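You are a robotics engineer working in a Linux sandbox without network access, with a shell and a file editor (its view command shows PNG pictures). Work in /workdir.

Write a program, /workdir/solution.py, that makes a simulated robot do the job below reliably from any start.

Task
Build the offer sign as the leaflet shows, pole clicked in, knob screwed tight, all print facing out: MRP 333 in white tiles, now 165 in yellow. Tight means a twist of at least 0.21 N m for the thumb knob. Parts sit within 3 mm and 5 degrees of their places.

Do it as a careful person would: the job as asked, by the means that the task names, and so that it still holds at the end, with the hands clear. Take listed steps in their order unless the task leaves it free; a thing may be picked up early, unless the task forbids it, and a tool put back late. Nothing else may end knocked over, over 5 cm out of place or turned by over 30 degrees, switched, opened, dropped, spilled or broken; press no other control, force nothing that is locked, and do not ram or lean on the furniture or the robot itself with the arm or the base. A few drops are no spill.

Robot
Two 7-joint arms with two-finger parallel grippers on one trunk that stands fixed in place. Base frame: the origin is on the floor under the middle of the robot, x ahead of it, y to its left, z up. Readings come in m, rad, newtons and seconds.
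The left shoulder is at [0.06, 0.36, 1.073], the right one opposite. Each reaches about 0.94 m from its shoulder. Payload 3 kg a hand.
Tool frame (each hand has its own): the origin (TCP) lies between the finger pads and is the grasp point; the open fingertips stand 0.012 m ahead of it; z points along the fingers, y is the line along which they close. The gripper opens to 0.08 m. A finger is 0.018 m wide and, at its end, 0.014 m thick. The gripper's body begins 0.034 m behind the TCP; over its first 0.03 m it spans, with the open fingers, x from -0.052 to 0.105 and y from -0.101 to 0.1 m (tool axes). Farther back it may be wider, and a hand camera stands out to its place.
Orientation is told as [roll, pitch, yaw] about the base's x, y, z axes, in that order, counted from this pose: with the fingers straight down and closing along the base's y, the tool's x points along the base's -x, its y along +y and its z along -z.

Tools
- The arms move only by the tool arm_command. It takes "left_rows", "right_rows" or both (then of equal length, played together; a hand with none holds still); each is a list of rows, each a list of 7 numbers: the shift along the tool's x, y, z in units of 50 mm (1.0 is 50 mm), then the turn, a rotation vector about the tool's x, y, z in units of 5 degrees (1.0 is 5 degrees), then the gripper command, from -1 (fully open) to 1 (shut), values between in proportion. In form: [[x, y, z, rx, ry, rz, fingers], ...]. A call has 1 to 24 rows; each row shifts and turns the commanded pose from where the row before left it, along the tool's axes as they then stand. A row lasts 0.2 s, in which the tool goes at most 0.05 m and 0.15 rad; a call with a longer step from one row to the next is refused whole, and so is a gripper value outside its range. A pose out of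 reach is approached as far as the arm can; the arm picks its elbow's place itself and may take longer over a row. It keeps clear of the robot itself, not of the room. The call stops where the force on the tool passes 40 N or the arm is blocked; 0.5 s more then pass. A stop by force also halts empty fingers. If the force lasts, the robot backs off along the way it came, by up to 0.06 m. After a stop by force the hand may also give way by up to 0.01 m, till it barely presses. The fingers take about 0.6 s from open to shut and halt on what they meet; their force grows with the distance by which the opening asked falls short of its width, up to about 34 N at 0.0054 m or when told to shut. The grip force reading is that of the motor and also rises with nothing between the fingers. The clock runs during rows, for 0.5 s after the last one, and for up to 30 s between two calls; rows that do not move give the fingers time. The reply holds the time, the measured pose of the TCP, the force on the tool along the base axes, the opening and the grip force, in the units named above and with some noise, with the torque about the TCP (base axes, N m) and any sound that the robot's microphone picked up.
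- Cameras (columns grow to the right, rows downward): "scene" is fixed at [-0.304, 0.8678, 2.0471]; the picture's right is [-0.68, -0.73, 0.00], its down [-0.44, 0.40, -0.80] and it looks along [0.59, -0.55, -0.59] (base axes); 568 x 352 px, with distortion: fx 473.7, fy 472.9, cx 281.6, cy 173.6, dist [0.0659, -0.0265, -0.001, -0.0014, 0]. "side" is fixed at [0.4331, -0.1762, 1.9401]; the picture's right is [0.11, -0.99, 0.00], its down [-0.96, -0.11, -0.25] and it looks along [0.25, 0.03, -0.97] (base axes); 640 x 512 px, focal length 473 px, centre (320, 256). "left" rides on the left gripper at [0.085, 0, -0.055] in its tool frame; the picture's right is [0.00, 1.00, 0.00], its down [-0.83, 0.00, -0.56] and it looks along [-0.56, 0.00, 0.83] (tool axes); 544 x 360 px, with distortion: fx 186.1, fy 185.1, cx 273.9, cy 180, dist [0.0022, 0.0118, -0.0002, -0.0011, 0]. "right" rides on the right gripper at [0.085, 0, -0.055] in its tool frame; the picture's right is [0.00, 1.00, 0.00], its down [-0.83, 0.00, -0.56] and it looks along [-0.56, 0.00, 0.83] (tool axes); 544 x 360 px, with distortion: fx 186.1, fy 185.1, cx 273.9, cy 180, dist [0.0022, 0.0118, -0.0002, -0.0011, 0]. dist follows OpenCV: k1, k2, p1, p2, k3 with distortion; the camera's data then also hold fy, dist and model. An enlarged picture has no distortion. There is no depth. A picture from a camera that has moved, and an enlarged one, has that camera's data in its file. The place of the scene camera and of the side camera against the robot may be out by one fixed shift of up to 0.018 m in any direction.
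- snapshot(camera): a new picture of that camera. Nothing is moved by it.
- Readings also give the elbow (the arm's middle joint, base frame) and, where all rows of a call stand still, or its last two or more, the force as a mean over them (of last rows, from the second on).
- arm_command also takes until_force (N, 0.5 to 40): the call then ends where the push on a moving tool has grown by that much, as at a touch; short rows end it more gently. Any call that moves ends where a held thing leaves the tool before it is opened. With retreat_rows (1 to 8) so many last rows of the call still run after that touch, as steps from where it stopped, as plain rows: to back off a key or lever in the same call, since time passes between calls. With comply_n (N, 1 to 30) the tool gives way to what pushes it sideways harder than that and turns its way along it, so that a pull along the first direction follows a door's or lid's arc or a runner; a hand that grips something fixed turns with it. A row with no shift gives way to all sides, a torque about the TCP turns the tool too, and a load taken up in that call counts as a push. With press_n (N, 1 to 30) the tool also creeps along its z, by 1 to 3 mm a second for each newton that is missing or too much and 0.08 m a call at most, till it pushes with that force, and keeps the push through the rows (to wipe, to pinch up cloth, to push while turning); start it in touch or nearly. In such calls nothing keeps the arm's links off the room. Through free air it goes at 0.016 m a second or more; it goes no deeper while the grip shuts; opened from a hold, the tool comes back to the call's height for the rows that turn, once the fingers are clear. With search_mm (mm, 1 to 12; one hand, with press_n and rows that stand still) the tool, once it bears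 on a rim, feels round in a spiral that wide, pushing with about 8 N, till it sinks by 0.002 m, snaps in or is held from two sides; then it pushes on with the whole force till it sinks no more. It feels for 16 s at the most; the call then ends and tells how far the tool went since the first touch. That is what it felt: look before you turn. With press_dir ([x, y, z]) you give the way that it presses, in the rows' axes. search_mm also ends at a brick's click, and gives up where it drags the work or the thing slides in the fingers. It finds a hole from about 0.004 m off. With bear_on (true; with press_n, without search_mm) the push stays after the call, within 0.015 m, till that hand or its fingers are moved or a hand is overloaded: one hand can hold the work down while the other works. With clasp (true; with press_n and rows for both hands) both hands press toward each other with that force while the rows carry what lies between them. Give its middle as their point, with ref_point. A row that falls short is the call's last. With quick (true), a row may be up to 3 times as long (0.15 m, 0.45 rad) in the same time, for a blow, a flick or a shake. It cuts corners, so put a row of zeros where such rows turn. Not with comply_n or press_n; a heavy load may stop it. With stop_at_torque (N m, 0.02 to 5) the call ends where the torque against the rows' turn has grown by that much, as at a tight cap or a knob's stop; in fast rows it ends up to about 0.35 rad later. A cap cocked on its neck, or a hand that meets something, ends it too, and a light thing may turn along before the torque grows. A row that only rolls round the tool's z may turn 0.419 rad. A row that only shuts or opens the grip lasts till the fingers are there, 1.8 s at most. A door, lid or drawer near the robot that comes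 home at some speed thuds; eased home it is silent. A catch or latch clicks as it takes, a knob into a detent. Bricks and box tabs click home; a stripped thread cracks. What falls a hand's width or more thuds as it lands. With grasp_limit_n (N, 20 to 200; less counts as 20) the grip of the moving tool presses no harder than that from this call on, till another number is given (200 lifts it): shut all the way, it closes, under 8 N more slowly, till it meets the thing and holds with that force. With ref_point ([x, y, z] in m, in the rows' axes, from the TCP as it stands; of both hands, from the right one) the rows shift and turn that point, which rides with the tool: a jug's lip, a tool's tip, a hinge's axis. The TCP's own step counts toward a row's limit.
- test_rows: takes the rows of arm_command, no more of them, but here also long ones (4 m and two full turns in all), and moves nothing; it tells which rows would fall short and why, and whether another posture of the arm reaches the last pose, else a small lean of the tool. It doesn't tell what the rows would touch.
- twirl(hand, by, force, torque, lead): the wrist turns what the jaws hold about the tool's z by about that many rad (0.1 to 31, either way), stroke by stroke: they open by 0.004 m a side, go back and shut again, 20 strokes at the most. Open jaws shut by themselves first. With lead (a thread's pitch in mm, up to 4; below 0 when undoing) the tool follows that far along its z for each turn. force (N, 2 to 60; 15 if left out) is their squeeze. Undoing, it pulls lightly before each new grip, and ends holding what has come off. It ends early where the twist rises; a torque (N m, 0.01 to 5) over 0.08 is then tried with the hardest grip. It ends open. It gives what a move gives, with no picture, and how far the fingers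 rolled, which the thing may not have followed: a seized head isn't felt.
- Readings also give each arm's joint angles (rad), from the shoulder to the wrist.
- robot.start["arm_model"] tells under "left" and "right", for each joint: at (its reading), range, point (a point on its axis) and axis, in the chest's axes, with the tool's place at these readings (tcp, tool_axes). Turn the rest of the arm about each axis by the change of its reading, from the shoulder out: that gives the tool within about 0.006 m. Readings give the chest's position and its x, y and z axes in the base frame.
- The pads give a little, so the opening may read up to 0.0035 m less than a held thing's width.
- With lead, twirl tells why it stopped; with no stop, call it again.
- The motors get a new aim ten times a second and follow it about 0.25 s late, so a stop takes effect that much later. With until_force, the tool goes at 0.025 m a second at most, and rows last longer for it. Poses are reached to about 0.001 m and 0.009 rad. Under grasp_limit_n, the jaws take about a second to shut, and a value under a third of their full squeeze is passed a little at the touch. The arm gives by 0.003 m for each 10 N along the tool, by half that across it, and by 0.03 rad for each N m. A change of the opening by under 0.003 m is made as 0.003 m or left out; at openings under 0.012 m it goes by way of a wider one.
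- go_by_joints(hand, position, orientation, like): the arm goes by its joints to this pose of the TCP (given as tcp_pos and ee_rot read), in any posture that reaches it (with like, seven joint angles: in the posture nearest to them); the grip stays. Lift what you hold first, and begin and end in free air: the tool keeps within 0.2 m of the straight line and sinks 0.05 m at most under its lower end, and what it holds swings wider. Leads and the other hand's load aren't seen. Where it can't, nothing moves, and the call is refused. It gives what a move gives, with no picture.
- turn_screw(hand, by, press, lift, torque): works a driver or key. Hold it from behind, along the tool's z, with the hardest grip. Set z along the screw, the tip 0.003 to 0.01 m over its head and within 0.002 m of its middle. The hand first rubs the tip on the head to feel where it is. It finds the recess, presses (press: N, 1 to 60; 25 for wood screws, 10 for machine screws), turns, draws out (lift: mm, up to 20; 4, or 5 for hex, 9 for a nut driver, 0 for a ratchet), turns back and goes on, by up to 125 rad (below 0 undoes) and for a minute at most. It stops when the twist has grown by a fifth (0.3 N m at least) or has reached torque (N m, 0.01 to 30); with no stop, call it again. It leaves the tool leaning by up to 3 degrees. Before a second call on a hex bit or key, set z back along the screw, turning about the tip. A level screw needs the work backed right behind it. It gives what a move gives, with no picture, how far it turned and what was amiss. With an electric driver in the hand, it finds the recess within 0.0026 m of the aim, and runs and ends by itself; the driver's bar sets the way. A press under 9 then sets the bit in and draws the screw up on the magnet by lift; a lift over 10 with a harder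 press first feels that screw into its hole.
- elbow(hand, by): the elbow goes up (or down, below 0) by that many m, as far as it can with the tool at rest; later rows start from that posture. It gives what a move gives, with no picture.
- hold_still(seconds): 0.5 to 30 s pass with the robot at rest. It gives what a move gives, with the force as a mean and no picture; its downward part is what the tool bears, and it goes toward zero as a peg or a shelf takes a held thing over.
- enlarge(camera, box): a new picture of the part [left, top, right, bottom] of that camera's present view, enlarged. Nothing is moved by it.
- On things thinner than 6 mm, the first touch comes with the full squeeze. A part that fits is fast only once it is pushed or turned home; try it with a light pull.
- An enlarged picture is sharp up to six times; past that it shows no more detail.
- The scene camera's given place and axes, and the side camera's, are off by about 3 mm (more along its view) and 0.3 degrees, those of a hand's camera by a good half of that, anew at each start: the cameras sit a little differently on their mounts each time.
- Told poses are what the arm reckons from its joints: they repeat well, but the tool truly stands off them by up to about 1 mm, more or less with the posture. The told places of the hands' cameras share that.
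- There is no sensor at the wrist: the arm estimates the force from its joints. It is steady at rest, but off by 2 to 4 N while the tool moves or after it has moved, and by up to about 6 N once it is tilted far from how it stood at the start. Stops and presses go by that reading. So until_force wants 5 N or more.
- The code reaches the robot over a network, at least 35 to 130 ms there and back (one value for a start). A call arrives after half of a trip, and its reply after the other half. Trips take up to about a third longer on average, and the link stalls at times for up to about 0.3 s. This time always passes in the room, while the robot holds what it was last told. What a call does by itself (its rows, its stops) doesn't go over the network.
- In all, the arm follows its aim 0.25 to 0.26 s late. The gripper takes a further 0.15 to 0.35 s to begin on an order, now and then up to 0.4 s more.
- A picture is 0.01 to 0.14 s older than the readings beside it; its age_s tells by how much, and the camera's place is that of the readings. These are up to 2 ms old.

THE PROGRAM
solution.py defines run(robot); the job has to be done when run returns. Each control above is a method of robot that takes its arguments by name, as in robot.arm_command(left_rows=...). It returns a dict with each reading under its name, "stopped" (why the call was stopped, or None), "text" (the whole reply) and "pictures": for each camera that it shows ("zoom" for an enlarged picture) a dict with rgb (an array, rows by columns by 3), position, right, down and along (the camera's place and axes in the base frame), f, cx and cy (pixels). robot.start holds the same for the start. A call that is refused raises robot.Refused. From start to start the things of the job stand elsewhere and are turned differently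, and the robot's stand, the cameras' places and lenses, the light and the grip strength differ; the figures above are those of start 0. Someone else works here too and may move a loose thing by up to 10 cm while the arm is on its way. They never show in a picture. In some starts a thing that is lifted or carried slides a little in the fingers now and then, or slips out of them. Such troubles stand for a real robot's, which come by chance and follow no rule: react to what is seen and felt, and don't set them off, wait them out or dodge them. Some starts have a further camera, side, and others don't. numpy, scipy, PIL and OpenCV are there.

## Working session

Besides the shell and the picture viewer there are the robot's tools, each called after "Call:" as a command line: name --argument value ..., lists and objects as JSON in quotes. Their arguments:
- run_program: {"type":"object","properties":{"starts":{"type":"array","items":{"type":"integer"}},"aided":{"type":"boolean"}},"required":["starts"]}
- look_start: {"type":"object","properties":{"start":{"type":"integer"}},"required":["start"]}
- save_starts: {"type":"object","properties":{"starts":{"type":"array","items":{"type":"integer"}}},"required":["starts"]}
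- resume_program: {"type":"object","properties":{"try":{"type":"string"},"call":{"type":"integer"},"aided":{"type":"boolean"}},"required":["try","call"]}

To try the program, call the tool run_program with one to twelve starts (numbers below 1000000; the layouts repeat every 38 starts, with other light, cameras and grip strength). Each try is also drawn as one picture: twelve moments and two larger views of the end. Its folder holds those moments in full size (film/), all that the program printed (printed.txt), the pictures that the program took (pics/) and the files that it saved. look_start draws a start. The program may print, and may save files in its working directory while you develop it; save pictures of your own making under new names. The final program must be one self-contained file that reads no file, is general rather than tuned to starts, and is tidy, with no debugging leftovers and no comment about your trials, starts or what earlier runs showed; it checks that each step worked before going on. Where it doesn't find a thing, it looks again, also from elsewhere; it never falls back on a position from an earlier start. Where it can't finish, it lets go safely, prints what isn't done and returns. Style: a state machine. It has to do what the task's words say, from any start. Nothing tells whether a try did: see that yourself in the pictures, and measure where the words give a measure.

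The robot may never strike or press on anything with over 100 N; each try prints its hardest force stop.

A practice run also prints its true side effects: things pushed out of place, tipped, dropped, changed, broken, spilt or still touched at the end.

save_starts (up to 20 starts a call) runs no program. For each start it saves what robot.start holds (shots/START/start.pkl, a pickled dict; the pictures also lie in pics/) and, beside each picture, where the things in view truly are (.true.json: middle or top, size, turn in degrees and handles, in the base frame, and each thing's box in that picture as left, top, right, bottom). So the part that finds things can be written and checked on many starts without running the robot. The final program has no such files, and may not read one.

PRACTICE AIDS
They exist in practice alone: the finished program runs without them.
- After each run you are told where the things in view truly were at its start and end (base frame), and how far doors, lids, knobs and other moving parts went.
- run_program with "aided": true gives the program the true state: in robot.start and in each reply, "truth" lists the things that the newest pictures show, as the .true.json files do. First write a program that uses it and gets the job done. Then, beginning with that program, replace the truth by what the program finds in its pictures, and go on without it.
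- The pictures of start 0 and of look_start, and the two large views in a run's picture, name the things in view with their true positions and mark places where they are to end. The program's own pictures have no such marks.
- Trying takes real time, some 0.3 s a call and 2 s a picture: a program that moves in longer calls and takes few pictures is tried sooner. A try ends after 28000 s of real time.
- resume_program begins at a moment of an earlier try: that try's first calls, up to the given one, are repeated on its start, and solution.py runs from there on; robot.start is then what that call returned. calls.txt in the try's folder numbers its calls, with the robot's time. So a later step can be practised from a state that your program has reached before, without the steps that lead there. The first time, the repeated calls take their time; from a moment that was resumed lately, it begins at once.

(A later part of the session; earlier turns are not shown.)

View /workdir/runs/049_start256/film.png

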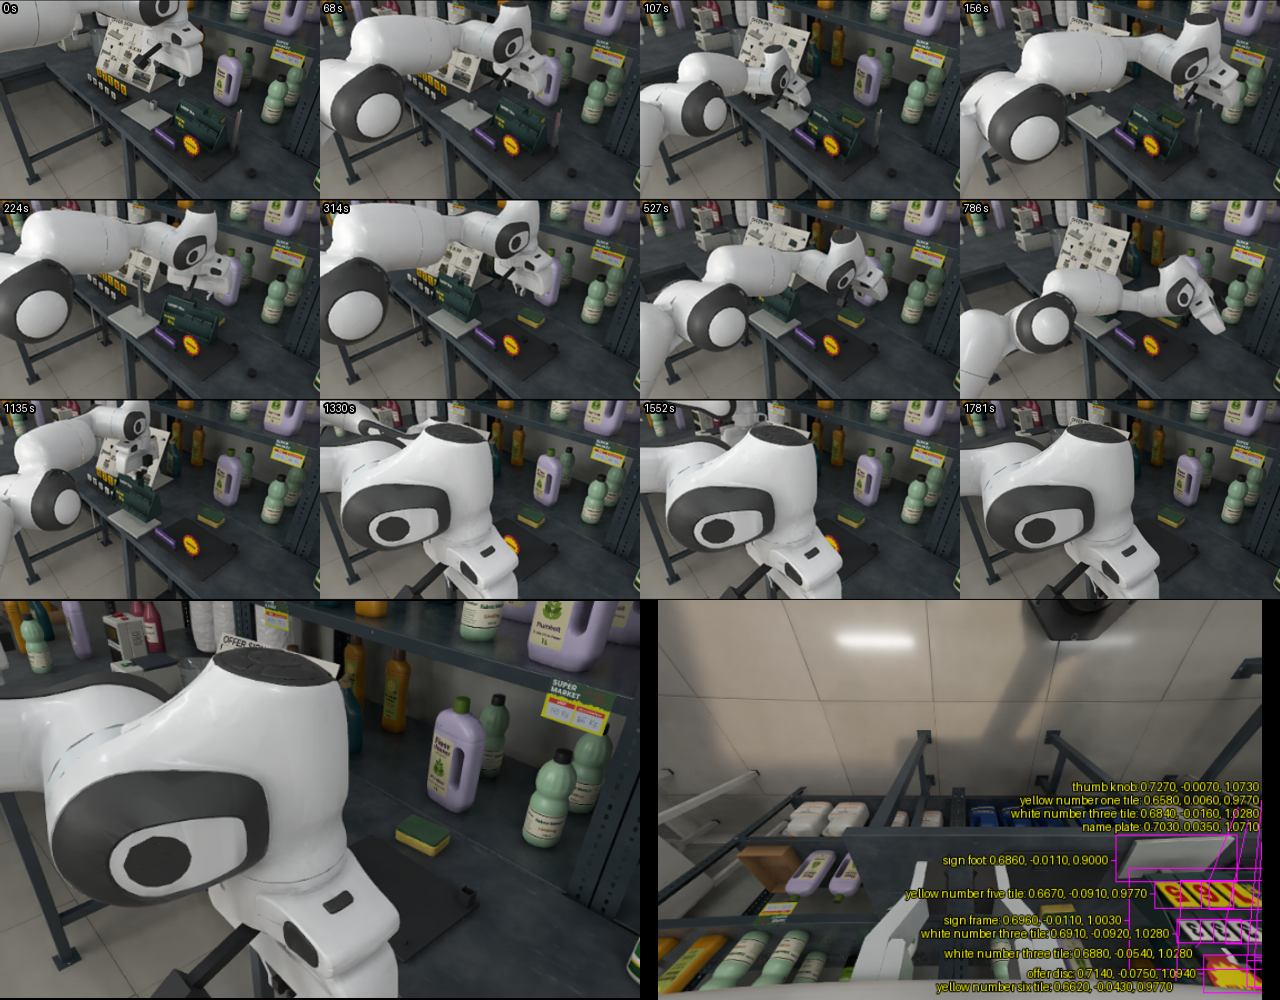

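```bash
cd /workdir && sed -n 100,186p runs/049_start256/log.txt | cut -c1-220
```

```text
#161 276s/507s approach right knob  lean 10 cost 1.11 -> frame
      o041 fit knob 0.62 moved [-0.3  0.2 -0. ] 0.0deg  err [0.7 0.2 0. ] h-34 tilt0 
      o042 fit knob 0.63 moved [ 0.2 -0.2  0. ] 0.0deg  err [0.9 0.  0. ] h-34 tilt0 
#169 291s/516s grasp 
      gap 27.3
#177 300s/523s carry 
      way [[771, 71, 33], [697, 59, 103], [604, 79, 108], [359, 30, 247], [293, -4, 229]]
       right arm_command #180 ['heard: thud', 'stopped in row 4 (right hand): the held thing left the tool;'] [1.2, 1.0, -1.1] 0.0
      go failed right [ 727.9   -8.4 1104.6] miss [  68.1 -222.2  -71. ] 16.8deg spare 42 twist -6 swing [ 9.1 -4.2  0. ] q [0.13, 0.6, 0.02, 1.34, 0.1, 1.08, -0.74]
   SETBACK the right arm was stopped: stopped in row 4 (right hand): the held thing left the tool; the commanded pose is now the measured one 
#180 306s/530s recover 
#182 308s/532s search knob
      o043 fit knob 0.10 moved [-0.5 -1.6  3.6] 2.7deg  err [-76.4 276.3 180.9] h-64 tilt0 FAILED
      o044 tum01 far 3 0.44 0.44 0.27 0.23 at [ 974.7 -210.7  893.8] y [-0.8  0.   0.6] z [ 0.6 -0.   0.8]  err [170.7  75.3  -2.2] h111 tilt0 8s
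      o045 tum02 close 2 0.65 0.63 0.58 0.57 at [ 983.6 -206.7  886.2] y [-0.8 -0.   0.6] z [0.6 0.  0.8]  err [179.6  79.3  -9.8] h112 tilt0 2s
      look_round True 0.66  err [179.8  79.2 -10. ] h112 tilt0
   SETBACK no hand can bring the knob to its place 
#194 337s/588s recover 
#196 368s/603s search knob
      o046 tum03 far 3 0.33 0.35 0.36 0.21 at [ 995.4 -255.7  883. ] y [-0.7  0.   0.7] z [0.7 0.  0.7]  err [191.4  30.3 -13. ] h109 tilt0 7s
      o047 tum04 close 2 0.67 0.60 0.62 0.54 at [ 985.5 -212.8  885.8] y [-0.8  0.   0.6] z [ 0.6 -0.   0.8]  err [181.5  73.2 -10.2] h109 tilt0 3s
      look_round True 0.68  err [181.6  73.3 -10.2] h109 tilt0
   SETBACK no hand can bring the knob to its place 
#206 390s/661s recover 
#208 422s/677s search knob
      o048 tum05 far 3 0.45 0.27 0.31 0.32 at [ 986.1 -166.1  884.8] y [-0.6  0.   0.8] z [ 0.8 -0.   0.6]  err [182.1 119.9 -11.2] h109 tilt0 8s
      o049 tum06 close 2 0.68 0.64 0.58 0.62 at [ 983.8 -218.   887.4] y [-0.8 -0.   0.6] z [0.6 0.  0.8]  err [179.8  68.   -8.6] h113 tilt0 3s
      look_round True 0.69  err [179.9  68.1  -8.8] h113 tilt0
   SETBACK no hand can bring the knob to its place 
#218 442s/738s recover 
#220 474s/754s search knob
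      o050 tum07 far 3 0.33 0.32 0.23 0.23 at [ 994.3 -257.1  884.6] y [-0.7 -0.   0.7] z [0.7 0.  0.7]  err [190.3  28.9 -11.4] h112 tilt0 7s
      o051 tum08 close 2 0.56 0.47 0.55 0.40 at [ 982.8 -234.7  887. ] y [-0.8  0.   0.6] z [ 0.6 -0.   0.8]  err [178.8  51.3  -9. ] h110 tilt0 3s
      look_round True 0.56  err [178.9  51.3  -9.1] h110 tilt0
   SETBACK no hand can bring the knob to its place 
#230 495s/810s recover 
#232 528s/826s search knob
      o052 tum09 far 3 0.32 0.27 0.28 0.25 at [ 994.2 -249.6  884.7] y [-0.7  0.1  0.7] z [ 0.7 -0.   0.7]  err [190.2  36.4 -11.3] h107 tilt0 7s
      o053 tum10 close 2 0.71 0.71 0.65 0.65 at [ 986.8 -200.7  884.7] y [-0.8 -0.   0.6] z [ 0.6 -0.   0.8]  err [182.8  85.3 -11.3] h112 tilt0 3s
      look_round True 0.72  err [183.   85.4 -11.5] h112 tilt0
   SETBACK no hand can bring the knob to its place 
#242 549s/894s recover 
#244 582s/911s search knob
      o054 tum11 far 3 0.53 0.34 0.26 0.22 at [ 984.4 -159.7  885.4] y [-0.6  0.   0.8] z [0.8 0.  0.6]  err [180.4 126.3 -10.6] h111 tilt0 13s
      o055 tum12 close 2 0.64 0.70 0.68 0.63 at [ 978.9 -199.8  891.1] y [-0.8  0.1  0.6] z [ 0.6 -0.   0.8]  err [174.9  86.2  -4.9] h108 tilt0 2s
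      look_round True 0.64  err [174.9  86.2  -4.9] h108 tilt0
   SETBACK no hand can bring the knob to its place 
#254 601s/981s recover 
#256 634s/999s search knob
      o056 tum13 far 3 0.36 0.21 0.22 0.20 at [ 985.1 -167.4  895.1] y [-0.7  0.   0.7] z [ 0.7 -0.   0.7]  err [181.1 118.6  -0.9] h110 tilt0 9s
      o057 tum14 close 2 0.61 0.56 0.57 0.64 at [ 985.9 -205.9  886. ] y [-0.8 -0.1  0.6] z [0.6 0.  0.8]  err [181.9  80.1 -10. ] h114 tilt0 3s
      o058 tum15 close 2 0.44 0.39 0.38 0.37 at [ 943.8 -277.4  900.1] y [-0.9  0.   0.5] z [0.5 0.  0.9]  err [139.8   8.6   4.1] h109 tilt0 3s
      o059 tum16 close 2 0.39 0.43 0.43 0.37 at [ 976.3 -334.9  885.5] y [-0.9  0.1  0.5] z [ 0.5 -0.   0.9]  err [172.3 -48.9 -10.5] h106 tilt0 3s
      look_round False 0.40 
      o060 find knob 0.11 [1017.7 -161.1 889.8] h-9.2 t90.0  err [201.8 126.8  -6.2] h-78 tilt0 8s
      o061 tum17 far 3 0.23 0.18 0.20 0.15 at [ 706.6 -175.   916.3] y [ 0.1 -0.   1. ] z [-1.   0.   0.1]  err [-97.4 111.   20.3] h-70 tilt0 9s
      o062 tum18 close 3 0.26 0.25 0.25 0.25 at [ 706.7 -167.1  916.6] y [0.1 0.  1. ] z [-1.  -0.   0.1]  err [-97.3 118.9  20.6] h-69 tilt0 6s
      look_round False 0.26 
      o063 tum19 far 3 0.14 0.13 0.15 0.11 at [ 708.7 -162.7  905.4] y [0.5 0.  0.9] z [-0.9  0.   0.5]  err [-95.3 123.3   9.4] h-70 tilt0 9s
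      look_round False 0.10 
      o064 tum20 far 3 0.25 0.21 0.21 0.22 at [ 932.6 -435.5  919.2] y [-0.8 -0.   0.6] z [0.6 0.  0.8]  err [ 128.6 -149.5   23.2] h111 tilt0 8s
      o065 tum21 close 3 0.21 0.19 0.19 0.17 at [ 974.  -438.2  886.2] y [-0.9 -0.1  0.5] z [0.5 0.  0.9]  err [ 170.  -152.2   -9.8] h114 tilt0 5s
      o066 tum22 close 3 0.32 0.29 0.26 0.28 at [ 836.1 -384.8  913.7] y [-0.6 -0.   0.8] z [-0.8 -0.  -0.6]  err [ 32.1 -98.8  17.7] h-67 tilt0 4s
      o067 tum23 close 3 0.19 0.18 0.16 0.13 at [ 830.8 -666.1  901.3] y [-0.8  0.   0.6] z [-0.6  0.  -0.8]  err [  26.8 -380.1    5.3] h-72 tilt0 5s
      look_round False 0.20 
      o068 tum24 far 3 0.28 0.27 0.21 0.17 at [780.7 242.5 887.5] y [-0.2  0.   1. ] z [-1.  -0.  -0.2]  err [-23.3 528.5  -8.5] h-68 tilt0 8s
      o069 tum25 close 3 0.25 0.25 0.25 0.24 at [777.5 251.  915.6] y [-0.2  0.   1. ] z [-1.   0.  -0.2]  err [-26.5 537.   19.6] h-69 tilt0 5s
      o070 tum26 close 3 0.28 0.22 0.20 0.17 at [742.2 284.9 910.5] y [-0.1 -0.   1. ] z [ 1.  -0.   0.1]  err [-61.8 570.9  14.5] h111 tilt0 4s
      look_round False 0.31 
      o071 tum27 far 3 0.15 0.15 0.16 0.17 at [694.9 423.2 892.3] y [0.1 0.  1. ] z [-1.  -0.   0.1]  err [-109.1  709.2   -3.7] h-67 tilt0 8s
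      look_round False 0.19 
      o072 find knob 0.49 [804.5 -286.5 884.0] h-9.0 t0.0  err [ 0.5 -0.5  0. ] h-78 tilt0 8s
      o073 tum28 close 3 0.49 at [ 804.8 -286.5  896.1] y [ 1.  -0.2  0. ] z [-0. -0.  1.]  err [ 0.8 -0.5  0.1] h-80 tilt0 4s
      o074 find knob 0.43 [805.2 -286.2 884.0] h0.0 t0.0  err [ 1.2 -0.2  0. ] h-69 tilt0 8s
      o075 tum29 close 3 0.50 at [ 805.  -286.3  896.1] y [1.  0.1 0. ] z [-0. -0.  1.]  err [ 1.  -0.3  0.1] h-65 tilt0 4s
      look_for knob False 0.50  err [ 1.  -0.3  0.1] h-65 tilt0
      o076 find knob 0.21 [815.9 -383.2 897.8] h91.0 t90.0  err [  12.1 -109.2    1.8] h22 tilt0 9s
      o077 tum30 close 3 0.30 0.19 0.21 0.18 at [ 837.1 -382.3  916.5] y [-0.6  0.1  0.8] z [0.8 0.  0.6]  err [ 33.1 -96.3  20.5] h109 tilt0 4s
      look_for knob False 0.31  err [ 33.4 -96.4  20. ] h109 tilt0
      o078 find knob 0.10 [980.7 129.3 889.8] h66.3 t90.0  err [171.9 404.3  -6.2] h-3 tilt0 8s
      o079 find knob 0.40 [804.8 -286.3 884.0] h-6.0 t0.0  err [ 0.8 -0.3  0. ] h-75 tilt0 8s
      o080 tum31 close 3 0.52 at [ 804.8 -286.1  896.2] y [ 1.  -0.1 -0. ] z [-0. -0.  1.]  err [ 0.8 -0.1  0.2] h-72 tilt0 4s
      look_for knob True 0.52  err [ 0.8 -0.1  0.2] h-72 tilt0
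#388 1015s/1404s approach right knob  lean 10 cost 1.11 -> frame
      o081 fit knob 0.56 moved [-0.  -0.4  0.2] 0.0deg  err [ 0.8 -0.5  0.2] h-72 tilt0 
      o082 fit knob 0.53 moved [0.1 0.2 0.1] 0.0deg  err [ 0.9 -0.3  0.2] h-72 tilt0 
#393 1027s/1411s grasp 
```

```bash
cd /workdir && cat src/90_job.py
```

```text
# ---------------------------------------------------------------------------
# The job: a state machine.  Each state does one thing and gives the next one.
# ---------------------------------------------------------------------------

NOW_PRICE, MRP = "165", "333"
SETBACKS_PER_STEP, MOVES_PER_STEP, MOST_DRAGS = 16, 20, 4
# How many mm beside its measured place a part is tried, after it has met the rim so many times.
RIM_TRIES = [(0, 0, 0), (0, 0, 0), (1.5, 0, 0), (-1.5, 0, 0), (0, 1.5, 0), (0, -1.5, 0)]

Step = namedtuple("Step", "name seat digit")


class Job:
    def __init__(self, robot):
        self.arms = [Arm(robot, "left"), Arm(robot, "right")]
        self.world = world = World(self.arms)
        self.eyes = Eyes(world)
        self.steps = [
            Step("pole clicked into the foot", Seat(world.foot, POLE, at(POLE_IN_FOOT), 36.0), None),
            Step("frame on the pole", Seat(world.pole, FRAME, at(FRAME_ON_POLE), 57.2, tip=SLEEVE_MOUTH), None),
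            Step("knob screwed tight", Seat(world.frame, KNOB, at(KNOB_ON_FRAME), 7.6), None),
            *[Step(f"yellow {digit} in the now row", Seat(world.frame, YELLOW_TILE, at(place), SLOT_DEPTH), digit)
              for digit, place in zip(NOW_PRICE, YELLOW_SLOTS)],
            *[Step(f"white {digit} in the MRP row", Seat(world.frame, WHITE_TILE, at(place), SLOT_DEPTH), digit)
              for digit, place in zip(MRP, WHITE_SLOTS)],
            Step("name plate in the frame", Seat(world.frame, PLATE, at(PLATE_SLOT), SLOT_DEPTH), None),
            Step("disc in the frame", Seat(world.frame, DISC, at(DISC_SLOT), SLOT_DEPTH), None)]
        self.step = self.move = self.pull = self.trying = self.taken_at = self.taken_from = None
        self.foot_placed = self.knob_sought = False
        self.setbacks, self.moves, self.misfits = Counter(), Counter(), Counter()
        self.drags = self.rims_met = 0

    def run(self):
        state = self.calibrate
        while state:
            try:
                state = state()
            except (Setback, ArithmeticError, ValueError) as setback:
                print(f"Setback: {setback}.")
                self.world.foot.sure &= not isinstance(setback, Bump)
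                state = self.after_setback(state)
        undone = [step.name for step in self.steps if not self.done(step)]
        print("Not done: " + "; ".join(undone) + "." if undone else "The sign is built.")

    def after_setback(self, state):
        if state == self.finish:
            return None
        if state == self.give_up:
            return self.finish
        self.setbacks[self.step] += 1
        return self.give_up if self.setbacks[self.step] > SETBACKS_PER_STEP + 2 else self.recover

    def done(self, step):
        part = self.world.occupant(step.seat)
        return bool(part and part.fast)

    def candidates(self, step):
        """The parts that may go into a step's seat."""
        taken = [other.seat for other in self.steps if other is not step]
        return [thing for thing in self.world.things
                if thing.shape is step.seat.shape and thing.digit == step.digit and thing.seat not in taken]

    # Getting ready

    def calibrate(self):
        for arm in self.arms:
            for _ in range(4):
                if arm.calibrate():
                    break
                arm.go(nudged(arm.aim, (-0.04, 0.03 * arm.handedness, 0.01)))
        return self.choose

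    def choose(self):
        """Decides what comes next."""
        world, self.trying = self.world, None
        if not world.station.known:
            return self.survey
        world.true_up()
        self.step = next((step for step in self.steps if not self.done(step)), None)
        parts = self.candidates(self.step) if self.step else []
        for thing in (world.rack, world.holder, world.foot, world.frame, *parts):
            if not thing.root.sure:
                return partial(self.search, thing.root)
        if any(world.load_of(arm) for arm in self.arms):
            self.replan()
            return self.carry
        if self.step is None:
            return self.inspect
        if world.occupant(self.step.seat):
            return self.secure
        if not all(self.candidates(step) for step in self.steps):
            return self.read_tiles
        if not self.foot_placed and self.drags < MOST_DRAGS:
            return self.plan_pull
        return self.plan_move

    def plan_move(self):
        """Plans for a fallen part first."""
        world, seat, parts = self.world, self.step.seat, self.candidates(self.step)
        parts = [part for part in parts if part.fallen] or parts
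        self.moves[self.step] += 1
        if self.moves[self.step] > MOVES_PER_STEP:
            return self.give_up
        usual = partial(next_move, world, parts, seat)
        rough = [partial(fishing_move, world, parts[0], seed) for seed in world.chance.integers(2 ** 31, size=5)]
        for plan in (usual, partial(clearing_move, world, parts, usual), *rough, partial(clearing_move, world, parts, rough[0])):
            self.move = plan()
            if self.move:
                return self.approach
        parts[0].root.sure = False
        raise Setback(f"no hand can bring the {parts[0].name} to its place")

    def replan(self):
        """Plans anew for the part in the hand, as it now sits there.  Gives whether it goes to another place."""
        move = self.move
        if move.seat and move.part.shape is self.step.seat.shape:
            self.move = next_move(self.world, [move.part], self.step.seat) or move._replace(seat=None)
        return not self.move.seat or not near(*(each.seat.goal(each.offset) for each in (move, self.move)), 5 * MM, 5 * DEG)

    def survey(self):
        self.eyes.survey()
        return self.choose

    def search(self, thing):
        world = self.world
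        seats = (self.move.seat, self.taken_from) if self.move and thing is self.move.part else ()
        if any(self.eyes.look_in(thing, seat) for seat in seats
               if seat and seat.base is not world.station and not world.occupant(seat)):
            return self.choose
        if self.eyes.hunt(thing):
            thing.sightings += [thing.middle] * thing.fallen
        elif thing.sightings and self.setbacks[self.step] < SETBACKS_PER_STEP / 2:
            thing.sightings = []
        else:
            print(f"The {thing.name} is nowhere to be seen.")
            return self.give_up
        return self.choose

    def read_tiles(self):
        for slant in (42, 54, 32):
            self.eyes.read_tiles(slant)
            if all(tile.digit for tile in self.world.tiles):
                break
        if not all(self.candidates(step) for step in self.steps):
            self.world.rack.sure = False
            raise Setback("a digit is missing from the rack")
        return self.choose

    def plan_pull(self):
        """Draws the foot nearer, if the hands could not build the sign where it stands."""
        world, foot = self.world, self.world.foot
        if not self.knob_sought:
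            self.knob_sought = True
            self.eyes.hunt(world.knob, 10)
        trials = []
        for pull in foot_pulls(world)[:16]:
            move = Relay(world, foot, [], [world.bare_place(FOOT, nudged(foot.pose, pull))], GRIPS[FOOT]).first_move()
            if move or not pull.any():
                trials.append((self.rehearse(pull), pull, move))
                if trials[-1][0] == 0:
                    break
        if not trials:
            raise Setback("the foot cannot be brought within reach")
        _, self.pull, self.move = min(trials, key=lambda trial: trial[0])
        self.foot_placed = not self.pull.any()
        return self.choose if self.foot_placed else self.approach

    def rehearse(self, pull):
        """How many steps could not be planned once the foot is pulled so far."""
        world, failures = self.world, 0
        with world.supposing():
            world.foot.pose = nudged(world.foot.pose, pull)
            for step in self.steps:
                while not world.occupant(step.seat):
                    parts = self.candidates(step)
                    move = next_move(world, parts, step.seat, makeshift=False) if parts[0].known else None
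                    if move:
                        world.set_in(move.part, move.seat, move.offset)
                    else:
                        failures += parts[0].known
                        world.set_in(parts[0], step.seat, step.seat.offsets[0])
        return failures

    # Moving a part

    def approach(self):
        """Comes over the part and measures it from ever nearer."""
        _, arm, part, each, _, _ = self.move
        self.trying = part.pose @ each.pose
        self.eyes.travel(arm, arm.within_reach(drawn_back(part.pose @ each.pose, 0.06), 0.01))
        arm.set_opening(each.opening)
        self.eyes.observe(arm, part)
        if part.digit and part.base is self.world.rack:
            self.check_digit(arm, part)
        arm.go(arm.within_reach(drawn_back(part.pose @ each.pose, 0.018), 0.003), stride=0.015, touch=15)
        self.eyes.observe(arm, part, 0.5)
        return self.grasp

    def check_digit(self, arm, tile):
        """A tile that shows another digit has been mixed up with the one that was thought to bear it."""
        digit = read_digit(tile.shape, tile.pose, arm.look_at(tile.corners))
        if digit not in (tile.digit, None):
            twin = next((each for each in self.world.family(tile.base) if (each.shape, each.digit) == (tile.shape, digit)), tile)
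            twin.digit, tile.digit = tile.digit, digit
            tile.root.sure = False
            raise Setback(f"the {tile.name} bears another digit")

    def lower_fingers(self, arm, end, feel):
        """Lowers the open fingers to a pose, or to a touch just short of it.  Gives whether they got there."""
        start = drawn_back(end, 0.012 + feel)
        arm.settle(start)
        down = unit((end - start)[:3, 3])
        if not arm.creep(down * (down @ (end - arm.pose)[:3, 3]), 8, stride=0.002 if feel else 0.004):
            return True
        there = distance(arm.pose, end) < max(3 * MM, feel + 1.2 * MM)
        if not (there and feel):
            arm.creep(-down * (MM if there else 6 * MM))
        return there

    def grasp(self):
        """Lowers the fingers round the part and takes it.  In a narrow gap they try a little to each side."""
        _, arm, part, each, _, _ = self.move
        target = part.pose @ each.pose
        asides = (0, 0.7, -0.7, 0) if each.opening - each.width < 6 * MM else (0,)
        if not any(self.lower_fingers(arm, drawn_back(target @ at((0, aside, 0)), -each.feel), each.feel) for aside in asides):
            part.root.sure = False
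            raise Setback(f"the fingers met something over the {part.name}")
        arm.grip = each
        arm.set_opening(0.0)
        if arm.empty() or self.move.seat and not arm.holds():
            part.root.sure = False
            raise Setback(f"the fingers did not close on the {part.name}")
        if part is self.world.foot:
            return self.drag
        self.taken_at, self.taken_from, part.sightings = arm.pose, part.seat, []
        lift, miss = part.lift, (invert(arm.pose) @ target)[:3, 3]
        offset = shift(miss[0], 0, miss[2]) @ invert(each.pose)
        part.attach(arm, offset if self.move.seat else squared(offset))
        arm.heard_snap = False
        if arm.creep(lift * EZ, 30, stride=0.006):
            raise Setback(f"the {part.name} did not come free")
        return self.carry

    def drag(self):
        """Draws the foot over the table.  It lags behind the fingers, so it is looked for anew."""
        arm, foot = self.move.arm, self.world.foot
        start, self.drags = arm.pose, self.drags + 1
        arm.creep(self.pull + 5 * MM * unit(self.pull), 30, stride=0.006)
        foot.pose = nudged(foot.pose, (arm.pose - start)[:3, 3] * (1, 1, 0))
        arm.set_opening(self.move.grip.opening)
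        arm.creep(0.05 * EZ, stride=0.02)
        foot.sure = False
        return self.choose

    def tool_goal(self, height):
        """The pose of the tool that holds the part so far above the end of its seat."""
        move = self.move
        return raised(move.seat.goal(move.offset), height) @ invert(move.part.offset)

    def carry(self):
        _, arm, part, _, seat, _ = self.move
        if not seat:
            return self.lay_down
        self.trying = self.tool_goal(0.0)
        self.eyes.travel(arm, arm.within_reach(self.tool_goal(seat.entry + 0.015), 0.003))
        if not arm.holds():
            raise Setback(f"the {part.name} has left the fingers")
        return self.align

    def align(self):
        """Measures the seat and the part in the hand, and brings the one right over the other."""
        _, arm, part, each, seat, _ = self.move
        base, views = seat.base, [arm.look_at(part.corners, 0.01)]
        if base is not self.world.station:
            both = [*views, arm.look_at(base.edges_near(seat.mouth, 0.11))]
            self.eyes.require(base, both, self.eyes.sway(base, 0.6))
            if self.eyes.hidden(base, both) or part.shape is not FRAME and (not each.short or self.setbacks[self.step]):
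                views += filter(None, [self.eyes.side_view(arm, seat)])
            if part.shape is KNOB:
                self.eyes.centre_on_stud([*views, both[1]])
        before = part.corners
        self.eyes.observe_load(arm, views)
        if np.abs(part.corners - before).max() > 5 * MM and self.replan():
            return self.carry
        goal = at(RIM_TRIES[self.rims_met % len(RIM_TRIES)]) @ self.tool_goal(seat.entry + 0.004)
        arm.go(goal, stride=0.008)
        arm.settle(goal, carry(part.offset, seat.tip))
        return self.start_knob if seat.shape is KNOB and base is self.world.frame else self.insert

    def height(self):
        """How far the held part is above the end of its seat."""
        move = self.move
        return carry(move.part.pose, move.seat.tip)[2] - carry(move.seat.goal(move.offset), move.seat.tip)[2]

    def insert(self):
        """Lowers the part into its seat.  The frame feels its way on if it lands on the rim.

        A part that keeps meeting the rim is laid down and taken anew."""
        _, arm, part, each, seat, _ = self.move
        end = min(each.short, seat.entry)
        beyond = 0.0 if end else 4 * MM
        gently = part.shape in TILES and end and not self.rims_met
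        arm.creep((end - beyond - self.height()) * EZ, 7 if gently else 12, stride=0.0025)
        if self.height() > end + 3 * MM and part.shape is FRAME:
            arm.press(9, search_mm=4)
            arm.ease()
        if self.height() > end + (10 if seat.base in (self.world.station, self.world.foot) else 3) * MM:
            self.rims_met += 1
            if self.rims_met % len(RIM_TRIES) == 0:
                self.move = self.move._replace(seat=None)
            raise Setback(f"the {part.name} did not go in")
        return self.click if seat.base is self.world.foot else self.release

    def start_knob(self):
        """Sets the knob on the stud with a light push.  If it lands on the stud's rim, it feels its way on.

        The push is not ended by a touch, because the hand would give way and draw the knob off again."""
        arm = self.move.arm
        if arm.creep(((KNOB_LOOSE - 2) * MM - self.height()) * EZ, stride=0.002):
            raise Setback("the knob met something over the stud")
        if self.height() > (KNOB_LOOSE + 1.2) * MM:
            arm.press(9, search_mm=3)
            self.world.foot.sure = False
        return self.release

    def click(self):
        """Presses the pole until its catch is heard."""
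        arm = self.move.arm
        for extra in (4, 7, 9, 9):
            if not arm.heard_snap:
                arm.press(30)
            if not arm.heard_snap:
                arm.creep(-0.008 * EZ, extra, stride=0.001)
            arm.ease()
        if not arm.heard_snap:
            raise Setback("the pole did not click")
        return self.release

    def release(self):
        _, arm, part, each, seat, offset = self.move
        arm.set_opening(each.width + RELEASE)
        self.world.set_in(part, seat, offset)
        self.rims_met = 0
        arm.rise()
        return self.choose

    def lay_down(self):
        """Lays the part on a free spot of the table, to be looked for and taken anew."""
        arm = self.move.arm
        with suppress(Setback):
            self.eyes.observe_load(arm, [arm.look_at(self.move.part.corners, 0.01)])
        self.trying, arm.wary = laying_stand(self.world, arm), True
        self.eyes.travel(arm, self.trying)
        self.let_go(arm)
        return self.choose

    def let_go(self, arm):
        """Lowers what the hand holds until it touches, and leaves it there."""
        part = self.world.load_of(arm)
        if arm.empty() or not arm.creep((TABLE_TOP - arm.pose[2, 3]) * EZ, 7):
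            raise Setback(f"the {part.name} could not be set down")
        arm.open_a_little()
        part.lose()
        arm.rise(0.04)

    # Making a part fast

    def secure(self):
        """Chooses how to make the part in the seat fast.  One that keeps sitting badly is put in anew."""
        seat = self.step.seat
        part = self.world.occupant(seat)
        if part.shape is KNOB:
            return self.tighten
        if self.misfits[seat] >= 2:
            self.misfits[seat] = 0
            self.move = next_move(self.world, [part], seat)
            if self.move:
                return self.approach
        return self.press_home if part.shape in TILES or part.shape in CARDS and self.misfits[seat] else self.verify

    def tighten(self):
        """Runs the knob down with a light grip, then tightens it with a firm one."""
        world, seat = self.world, self.step.seat
        knob = world.occupant(seat)
        arm, stand = twirl_stand(self.arms, seat.goal(knob.offset))
        self.eyes.travel(arm, arm.within_reach(raised(stand, 0.03), 0.006))
        arm.set_opening(0.046)
        view = arm.look_at(knob.corners, 0.02)
        self.eyes.require(world.frame, [view, arm.look_at(world.frame.corners)], self.eyes.sway(world.frame, 0.6))
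        knob.offset = raised(seat.offsets[0], KNOB_LOOSE * MM / 2)
        self.eyes.require(knob, [view], freedoms(move=(1, 1, 4)))
        stand = nudged(stand, carry(knob.pose, (0, 0, KNOB_GRASP * MM)) - stand[:3, 3])
        arm.settle(raised(stand, 0.012))
        if arm.creep(stand[:3, 3] - arm.pose[:3, 3], 8):
            raise Setback("the fingers met something over the knob")
        for _ in range(3):
            if arm.twirl(20, 15, 0.3):
                break
        stops_felt = 0
        for _ in range(6):
            stops_felt += arm.twirl(0.8, 60, 0.4)
            if stops_felt == 2:
                break
        arm.set_opening(0.046)
        arm.rise()
        if stops_felt < 2:
            raise Setback("the knob did not come tight")
        return self.verify

    def press_home(self):
        """Pushes a card to the end of its slot with the shut fingertips."""
        arm, stand = pressing_stand(self.world, self.world.occupant(self.step.seat))
        self.eyes.travel(arm, arm.within_reach(raised(stand, 0.028), 0.003))
        arm.set_opening(0.0)
        arm.go(raised(stand, 0.014), stride=0.008)
        arm.creep(-0.018 * EZ, 12, stride=0.003)
        arm.rise()
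        arm.set_opening(0.046)
        return self.verify

    def verify(self):
        """Looks whether the part sits home."""
        seat, eyes = self.step.seat, self.eyes
        part = self.world.occupant(seat)
        part.offset = seat.nearest(part.offset)
        view = eyes.view_of(part)
        eyes.measure(seat.base, [view], eyes.sway(seat.base, 0.5))
        eyes.require(part, [view], freedoms(move=(1.5, 1.5, 3), rotation=(1.5, 1.5, 1)))
        aside, above, angle = seat.misfit(part.offset)
        if aside > 3.5 * MM or above > 2.5 * MM or angle > 4.5 * DEG:
            self.misfits[seat] += 1
            raise Setback(f"the {part.name} does not sit home")
        part.fast = True
        for arm in self.arms:
            arm.wary = False
        return self.choose

    def inspect(self):
        """Looks from the front whether all is still in the sign."""
        world, eyes = self.world, self.eyes
        sign = world.family(world.frame.root)
        arm = eyes.stand_over(np.vstack([thing.corners for thing in sign[2:]]), 0.24, 50, hidden=sign)
        eyes.observe(arm, world.frame)
        for step in self.steps[3:]:
            card = world.occupant(step.seat)
            card.fast = eyes.measure(card, [arm.look_at(card.corners, 0.015)], eyes.sway(card))
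            if not card.fast:
                raise Setback(f"the {card.name} does not show in the sign")
        return self.finish

    # Setbacks and the end

    def recover(self):
        """Takes stock of the hands and draws them up, clear of the work."""
        world = self.world
        for arm in self.arms:
            arm.read(arm.call("hold_still", seconds=0.5))
            arm.aim, part = arm.pose, world.load_of(arm)
            if part and arm.empty():
                self.write_off(part)
            elif part and not arm.holds():
                self.move = self.move._replace(seat=None)
            elif not part and arm.opening == 0 and not arm.empty():
                arm.open_a_little()
            for _ in range(6):
                if world.room(arm, arm.pose, arm.gap) > 8 * MM or arm.creep(0.012 * EZ, 20, stride=0.006):
                    break
        if self.trying is not None:
            self.move.arm.failures.append(self.trying)
        return self.give_up if self.setbacks[self.step] > SETBACKS_PER_STEP else self.choose

    def write_off(self, part):
        """A part that has left the fingers is taken to lie below them, a little way back."""
        back = (self.taken_at - part.base.pose)[:3, 3]
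        x, y, _ = part.middle + unit(back) * min(np.linalg.norm(back), 0.06)
        part.lose()
        top = relief(self.world.bodies(part), list(product(x + np.arange(-0.04, 0.05, 0.01), y + np.arange(-0.04, 0.05, 0.01))))
        part.pose, self.trying = shift(x, y, top.max()) @ ways_to_rest(part.shape)[0], self.taken_at

    def give_up(self):
        """Sets down what a hand still holds, if it can on a free spot."""
        for arm in filter(self.world.load_of, self.arms):
            with suppress(Setback):
                self.eyes.travel(arm, laying_stand(self.world, arm))
            self.let_go(arm)
        return self.finish

    def finish(self):
        """Takes the hands clear of the work."""
        for arm in self.arms:
            try:
                self.eyes.park(arm)
            except Setback:
                arm.creep(0.06 * EZ, 20, stride=0.01)


def run(robot):
    Job(robot).run()
```

```bash
cd /workdir && python3 mont.py v/m1.png 1 0.9 runs/049_start256/o044* runs/049_start256/o045* runs/049_start256/o053* && cat src/70_eyes.py
```

```text
# ---------------------------------------------------------------------------
# Looking: where to stand, how to find a thing, and how to measure it.
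# ---------------------------------------------------------------------------

HINT = 0.16
SURVEY_STANDS = [(0.52, 0.25), (0.47, 0.36), (0.5, 0.17)]
# How far a thing may stand off its believed pose: mm along, and degrees about, the base axes.
SWAY = {FOOT: ((4, 4, 0.5), (0, 0, 2)), POLE: ((4, 4, 0.7), (0.7, 0.7, 2)), FRAME: ((4, 4, 3), (2, 2, 2)),
        KNOB: ((4, 4, 0.6), (0, 0, 4)), RACK: ((4, 4, 0.5), (0, 0, 1.5)), HOLDER: ((4, 4, 0.5), (0, 0, 1.5)),
        **{shape: ((3, 3, 1), (1, 1, 1.5)) for shape in CARDS}}


def shows(thing, match, expected=True):
    """Whether a match is good enough.  The large parts have many faint edges."""
    if thing.shape.size > 0.1:
        return match.score > (0.28 if expected else 0.36)
    return match.score > (0.33 if expected else 0.5 if thing.fallen else 0.42)


class Eyes:
    """Keeps the world up to date with what the hands' cameras see."""

    def __init__(self, world):
        self.world, self.arms = world, world.arms

    def park(self, arm):
        """Takes an arm to its rest, and there into its usual posture if it has lost that."""
        def off_rest():
            return arm.wrist(arm.rest)[0] - arm.wrist(arm.aim)[0]

        for goal in (nudged(arm.aim, off_rest()), arm.rest):
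            if arm.contorted():
                with suppress(NoWay):
                    arm.go(*self.world.route(arm, goal))
                if np.linalg.norm(off_rest()) < 0.15:
                    arm.unwind()
        if distance(arm.pose, arm.rest) > 0.02:
            arm.go(*self.world.route(arm, arm.rest))

    def travel(self, arm, goal):
        """Takes an arm to a pose, with the other one out of the way."""
        self.park(self.world.other(arm))
        if arm.contorted() and not self.world.load_of(arm):
            self.park(arm)
        arm.go(*self.world.route(arm, goal))

    def stands(self, arms, points, span, slant, yaw, floor, blockers, seen=()):
        """Arms and poses from which a camera shows the points, with the hand above the floor; the best first."""
        world, stands = self.world, []
        target = (points.min(axis=0) + points.max(axis=0)) / 2
        for arm, extra, more_slant, more_yaw in product(arms, (0, 0.06, 0.12), (0, -12, 12, 24), (0, 25, -25, 50, -50)):
            pose = arm.viewpoint(target, span + extra, (slant + more_slant) * DEG, (yaw + more_yaw) * DEG)
            if arm.reaches(pose, 0.015) and world.lowest(arm, pose) > floor:
                eye = arm.camera(pose)[:3, 3]
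                covered = np.any([shape.hides(place, eye, points) for shape, place in blockers], axis=0).mean()
                alike = sum(np.linalg.norm(unit(view.eye - target) - unit(eye - target)) < 0.35 for view in seen)
                cost = (2 * covered + alike + 4 * extra + abs(more_slant) / 100 + abs(more_yaw) / 200
                        + 0.4 * distance(arm.pose, pose) + 0.5 * bool(world.load_of(arm)))
                stands.append((cost, arm, pose))
        return [stand[1:] for stand in sorted(stands, key=lambda stand: stand[0])]

    def stand_over(self, points, span, slant=32, yaw=0, floor=0.0, hidden=(), seen=()):
        """Brings a camera to where it shows the points well, and otherwise than the views seen.  Gives its arm."""
        world = self.world
        for arm, pose in self.stands(self.arms, points, span, slant, yaw, floor, world.bodies(*hidden), seen):
            if world.room(arm, pose, max(arm.gap, arm.opening)) > SAFE_GAP - MM:
                self.travel(arm, pose)
                return arm
        raise NoWay("no camera can be brought there")

    def view_of(self, thing):
        """A view of a thing from close by, and of a card's face.  If need be, a camera is brought there."""
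        def shows_well(arm):
            sight = carry(invert(thing.pose), arm.camera()[:3, 3]) - thing.shape.middle
            edge_on = thing.shape in CARDS and abs(unit(sight)[1]) < 0.35
            return np.linalg.norm(sight) < 0.4 and arm.faces(thing.corners) and not edge_on

        ready = sorted(filter(shows_well, self.arms), key=lambda arm: distance(arm.camera(), thing.pose))
        arm = ready[0] if ready else self.stand_over(thing.corners, 0.14 + thing.shape.size, 45, hidden=[thing])
        return self.look_past(arm, thing.corners, 0.02)

    def look_past(self, arm, points, margin):
        """A view of the points, in which the other hand may stand."""
        view, other = arm.look_at(points, margin), self.world.other(arm)
        view.blockers += [(finger_shape(round(other.gap / MM)), other.pose), (HAND, other.pose)]
        return view

    def side_view(self, holder, seat):
        """The other camera's view of a held part over its seat, set right by the seat's base; or None.

        A part can slide only between the pads, so the view is taken along the line on which the fingers close."""
        world = self.world
        arm, part, base = world.other(holder), world.load_of(holder), seat.base
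        across = holder.pose[:3, 1] * np.sign(holder.pose[:3, 1] @ (1, -arm.handedness, 0))
        yaw = float(np.clip(math.atan2(across[1], across[0]) / DEG, -65, 65))
        points = np.vstack([part.edges_near(seat.mouth, 0.2 if part is world.pole else 0.08), base.edges_near(seat.mouth, 0.04)])
        blockers = world.bodies(part) + world.arm_bodies(holder, holder.pose, holder.gap)
        stands = [pose for _, pose in self.stands([arm], points, 0.27, 60, yaw, 0.0, blockers)]
        for pose in islice((pose for pose in stands if world.leeway(arm, pose, arm.gap) > SAFE_GAP - MM), 3):
            with suppress(NoWay):
                arm.go(*world.route(arm, pose))
                view = self.look_past(arm, points, 0.02)
                freedom = np.hstack([freedoms(view.camera, (4, 4, 0.5)), freedoms(rotation=(0.5, 0.5, 0.7))])
                match = self.match(base, [view], freedom, seat.mouth)
                if shows(base, match):
                    view.camera = nudged(view.camera, seat.mouth - carry(match.pose @ invert(base.pose), seat.mouth))
                    return view
        return None

    def sway(self, thing, share=1.0):
        move, rotation = SWAY[thing.shape]
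        if thing is self.world.frame and self.world.knob.fast:
            move, rotation = (4, 4, 1.5), (0.5, 0.5, 2)
        return freedoms(np.eye(4), move, rotation) * share

    def match(self, thing, views, freedom, pivot=None):
        world = self.world
        parts = world.family(thing) if thing is world.rack else [thing]
        return fit(world.whole(thing) if parts[1:] else thing.shape, thing.pose, views, freedom, world.bodies(*parts), pivot)

    def measure(self, thing, views, freedom):
        """Fits a thing's pose to the views; gives whether it showed in them."""
        match = self.match(thing, views, freedom)
        if shows(thing, match):
            thing.pose = match.pose
        return shows(thing, match)

    def hidden(self, thing, views):
        return exposure(thing.shape, thing.pose, views, self.world.bodies(thing))[0] < 0.3

    def require(self, thing, views, freedom):
        """Measures a thing, unless others hide it.  If it does not show, it or what it sits in has to be looked for."""
        if self.measure(thing, views, freedom):
            thing.misses = 0
        elif not self.hidden(thing, views):
            thing.misses += 1
            if thing.misses % 2 or not thing.fast:
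                if thing.misses % 2 == 0 and thing.seat:
                    thing.lose()
                thing.root.sure = False
                raise Setback(f"the {thing.name} is not where it was")
        if thing.fallen and thing.shape in CARDS:
            pose = oriented(thing.shape, thing.pose, views, self.world.bodies(thing))
            if angle_between(pose, thing.pose) > 1:
                thing.attach(None, pose)
                raise Setback(f"the {thing.name} is the other way round")

    def observe(self, arm, thing, share=1.0):
        freedom = self.sway(thing, share)
        if thing.shape in CARDS and abs(arm.pose[:3, 1] @ thing.pose[:3, 1]) > 0.7:
            freedom = freedoms(thing.pose, (0.8, 3, 0.6), (1, 0.4, 1.5)) * share
        self.require(thing, [arm.look_at(thing.corners)], freedom)

    def observe_load(self, arm, views):
        """Measures how a part sits between the fingers.  The more it seems to have swung, the clearer that has to show.

        The disc may also have rolled, if it is held by its rim.
        A view from the side has the last word on how far to its left or right the part is."""
        part, tool = self.world.load_of(arm), arm.pose
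        fit_from = partial(fit, part.shape, views=views, others=self.world.bodies(part), pivot=tool[:3, 3])
        play, skew = 2.5 if views[1:] else 0.8, 0.15 if arm.grip.width < 5 * MM else 0.6
        if part.shape is DISC and arm.grip.width > DISC.size:
            rolled = [turned_about(part.pose, (0, 0, 55 * MM), part.pose[:3, 1] * angle * DEG) for angle in range(-30, 31, 5)]
            freedom = np.hstack([freedoms(tool, (2, 0.6, 2), (0, 2, 0)), freedoms(part.pose, rotation=(0, 3, 0))])
            part.pose = max((fit_from(pose, freedom=freedom) for pose in rolled), key=lambda match: match.score).pose
        match = fit_from(part.pose, freedom=freedoms(tool, (play, 0.6, play), (skew, 1.2, skew)))
        best = match.score
        for angle in sorted(range(-84, 85, 7), key=abs):
            if abs(angle) <= 21 or best < 0.45:
                slid = fit_from(tool @ turn(EY, angle * DEG) @ part.offset, freedom=freedoms(tool, (7, 0.7, 7), (skew, 4, skew)))
                credit = slid.score - 0.04 - abs(angle) / 400
                if credit > best:
                    match, best = slid, credit
        if not shows(part, match):
            raise Setback(f"the {part.name} does not show in the hand")
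        part.pose = match.pose
        for view in views[1:]:
            match = fit_from(part.pose, views=[view], freedom=freedoms(view.camera, (2.5, 1.5, 0)))
            if match.score > 0.4:
                part.pose = nudged(part.pose, view.camera[:3, 0] * (view.camera[:3, 0] @ (match.pose - part.pose)[:3, 3]))

    def centre_on_stud(self, views):
        """The stud has some play in the frame's hole, so the knob's seat is taken to be where the stud shows."""
        frame = self.world.frame
        pole = frame.pose @ invert(at(FRAME_ON_POLE))
        match = fit(STUD, pole, views, freedoms(move=(1.5, 1.5, 1)), self.world.bodies(self.world.pole))
        if match.score > 0.4:
            frame.pose = nudged(frame.pose, (match.pose - pole)[:3, 3] * (1, 1, 0))

    def find(self, thing, spots, views):
        """The best match round the spots for a thing with all that sits in it."""
        world = self.world
        levels = (TABLE_TOP,) if thing in (world.rack, world.holder, world.foot) else LEVELS
        return find(world.whole(thing), ways_to_rest(thing.shape, thing.fallen), [spot[:2] for spot in spots], views,
                    world.bodies(*world.family(thing)), levels)

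    def survey(self):
        """Finds the rack, by it the station, and roughly the other large things."""
        world = self.world
        for x, y in SURVEY_STANDS:
            views = []
            for arm in self.arms:
                arm.go(shift(x, arm.handedness * y, 1.17) @ turn(EY, -15 * DEG) @ DOWN)
                views += [arm.look_at([(ahead, arm.handedness * (y + aside), 0.93) for ahead in (0.55, 0.9)
                                       for aside in band], 0) for band in ((-0.3, 0.03), (-0.03, 0.3))]
            rack = self.find(world.rack, list(product(np.arange(0.5, 0.9, CELL), np.arange(0, 0.56, CELL))), views)
            if rack.score > 1.5 * HINT:
                break
        else:
            raise Setback("the tile rack is nowhere to be seen")
        world.station.pose = world.rack.pose = rack.pose
        spots = world.table_spots(np.arange(0.2, 0.93, CELL), np.arange(-0.06, 0.27, CELL))
        for thing in (world.holder, world.foot, world.frame):
            match = self.find(thing, spots, views)
            if match.score > HINT:
                thing.pose = match.pose

    def glimpse(self, thing, target, slant, yaw):
        """Looks from afar round a point of the table, and gives the best match."""
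        world = self.world
        whole, floor = world.whole(thing), self.floor_over(thing)
        spots = np.array([(target[0] + x, target[1] + y, HOLDER_TOP) for x, y in product((-CELL, 0, CELL), repeat=2)])
        arm = self.stand_over(spots + 0.015 * EZ, 0.27, slant, yaw, floor, world.family(thing))
        view = arm.look_at(np.vstack([spots, spots + whole.size * EZ]), 0.03 + whole.size / 3)
        return self.find(thing, spots, [view.without(world.bodies(thing), thing.shape) if thing.fallen else view])

    def floor_over(self, thing):
        """A height above which a hand cannot touch the thing, wherever it stands."""
        return FOOT_TOP + self.world.whole(thing).corners[:, 2].max() + 0.012

    def confirm(self, thing, pose, slant, yaw):
        """Looks closely at where a thing seems to be.  Gives whether it is there."""
        world = self.world
        family, whole = world.family(thing), world.whole(thing)
        corners = carry(pose, whole.corners)
        arm = self.stand_over(corners, 0.13 + 0.7 * whole.size, slant, yaw, self.floor_over(thing), family)
        match = self.find(thing, [carry(pose, thing.shape.middle)], [arm.look_at(corners, 0.025)])
        if match.score > HINT:
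            view = arm.look_at(carry(match.pose, whole.corners))
            match = fit(whole, match.pose, [view], self.sway(thing), world.bodies(*family))
            if shows(thing, match, expected=bool(family[1:]) and near(match.pose, thing.pose, 6 * MM, 3 * DEG)):
                thing.pose, thing.sure = match.pose, True
        return thing.sure

    def look_for(self, thing, target, slant, yaw):
        """Gives whether a thing is found round a point.  If it is gone from where it just was, it is near."""
        with suppress(NoWay):
            for _ in range(2):
                match = self.glimpse(thing, target, slant, yaw)
                if match.score > HINT and (
                        self.examine(thing, match.pose) if thing.fallen else self.confirm(thing, match.pose, slant, yaw)):
                    return True
                if match.score < 2 * HINT:
                    break
                target = carry(match.pose, thing.shape.middle)
        return False

    def views_round(self, thing, points, span, margin):
        """Views of the points from up to three sides."""
        views = []
        for slant, yaw in ((14, 0), (38, 45), (38, -45)):
            with suppress(NoWay):
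                arm = self.stand_over(points, span, slant, yaw, self.floor_over(thing), [thing], views)
                views.append(arm.look_at(points, margin))
        return views

    def examine(self, part, pose):
        """Looks closely and from several sides at where a fallen part seems to be.  Gives whether it is there."""
        shape, others = part.shape, self.world.bodies(part)
        views = self.views_round(part, carry(pose, shape.corners), 0.13 + 0.7 * shape.size, 0.025)
        poses = varied(shape, carry(pose, [shape.middle]), pose[None, :3, :3], 12000, 15 * MM, self.world.chance)
        for pose, score in tumble(shape, poses, views, others, self.world.chance)[:1] if views else ():
            match = fit(shape, pose, views, slack(shape, pose) / 2, others)
            if score > 2 * HINT and shows(part, match, expected=False) and not part.doubtful(match.pose):
                part.pose, part.sure = laid_flat(shape, match.pose), True
        return part.sure

    def look_round(self, part, target):
        """Gives whether a fallen part is found round a point: first from afar, then closely where it seems to be."""
        shape, others, tried = part.shape, self.world.bodies(part), []
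        area = [(target[0] + x, target[1] + y, HOLDER_TOP + 0.015) for x, y in product((-0.1, 0, 0.1), repeat=2)]
        views = self.views_round(part, np.array([target, *area]), 0.3, 0.06 + shape.size / 3)
        if views:
            for pose, score in tumble(shape, scatter(shape, target, 0.18, views, others, self.world.chance), views, others, self.world.chance):
                middle = carry(pose, shape.middle)
                fresh = all(np.linalg.norm(middle - each) > 0.03 for each in tried) and not part.doubtful(pose)
                if fresh and score > 1.3 * HINT and len(tried) < 3:
                    tried.append(middle)
                    if self.examine(part, pose):
                        return True
        return False

    def look_in(self, part, seat):
        """Gives whether a part that was lost sits in this seat."""
        world = self.world
        with world.supposing():
            part.attach(seat.base, seat.offsets[0], seat)
            there = self.measure(part, [self.view_of(part)], freedoms(move=(2, 2, 6), rotation=(2, 2, 2)))
            offset = part.offset
        if there:
            part.attach(seat.base, offset, seat)
        return there

    def hunt(self, thing, most=None):
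        """Looks for a thing round where it was, and then all over the table, from several sides."""
        world = self.world
        for arm in self.arms:
            lack = self.floor_over(thing) - world.lowest(arm, arm.pose)
            if lack > 0:
                with suppress(NoWay):
                    arm.go(*world.route(arm, arm.within_reach(raised(arm.pose, lack))))
        hint = thing.middle if thing.known else carry(world.station.pose, (0.7, 0.05, 0))
        by_nearness = partial(sorted, key=lambda spot: np.linalg.norm(spot - hint))
        table = by_nearness(world.table_spots(np.arange(-0.18, 0.95, 0.22), (-0.02, 0.18)))
        sides = ((30, 0), (10, 0), (26, 45), (26, -45))
        looks = [(self.look_for, hint, *side) for side in sides if thing.known]
        if thing.fallen:
            areas = by_nearness(world.table_spots(np.arange(-0.2, 0.9, 0.26), [0.04]))
            looks, sides = [(self.look_round, hint), *looks[:2], *((self.look_round, area) for area in areas)], sides[:2]
        looks += [(self.look_for, spot, *side) for spots in (table[:5], table[5:]) for side in sides for spot in spots]
        return any(look(thing, *where) for look, *where in looks[:most])

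    def read_tiles(self, slant):
        """Reads the digits of the tiles in the rack."""
        world = self.world
        tiles = [tile for tile in world.tiles if tile.base is world.rack]
        arm = self.stand_over(np.vstack([tile.corners for tile in tiles]), 0.22, slant, hidden=world.family(world.rack))
        for shape in TILES:
            row = [tile for tile in tiles if tile.shape is shape]
            view = arm.look_at(np.vstack([tile.corners for tile in row]))
            for tile in row:
                match = self.match(tile, [view], self.sway(tile, 0.6))
                if shows(tile, match):
                    tile.digit = read_digit(shape, match.pose, view) or tile.digit
```

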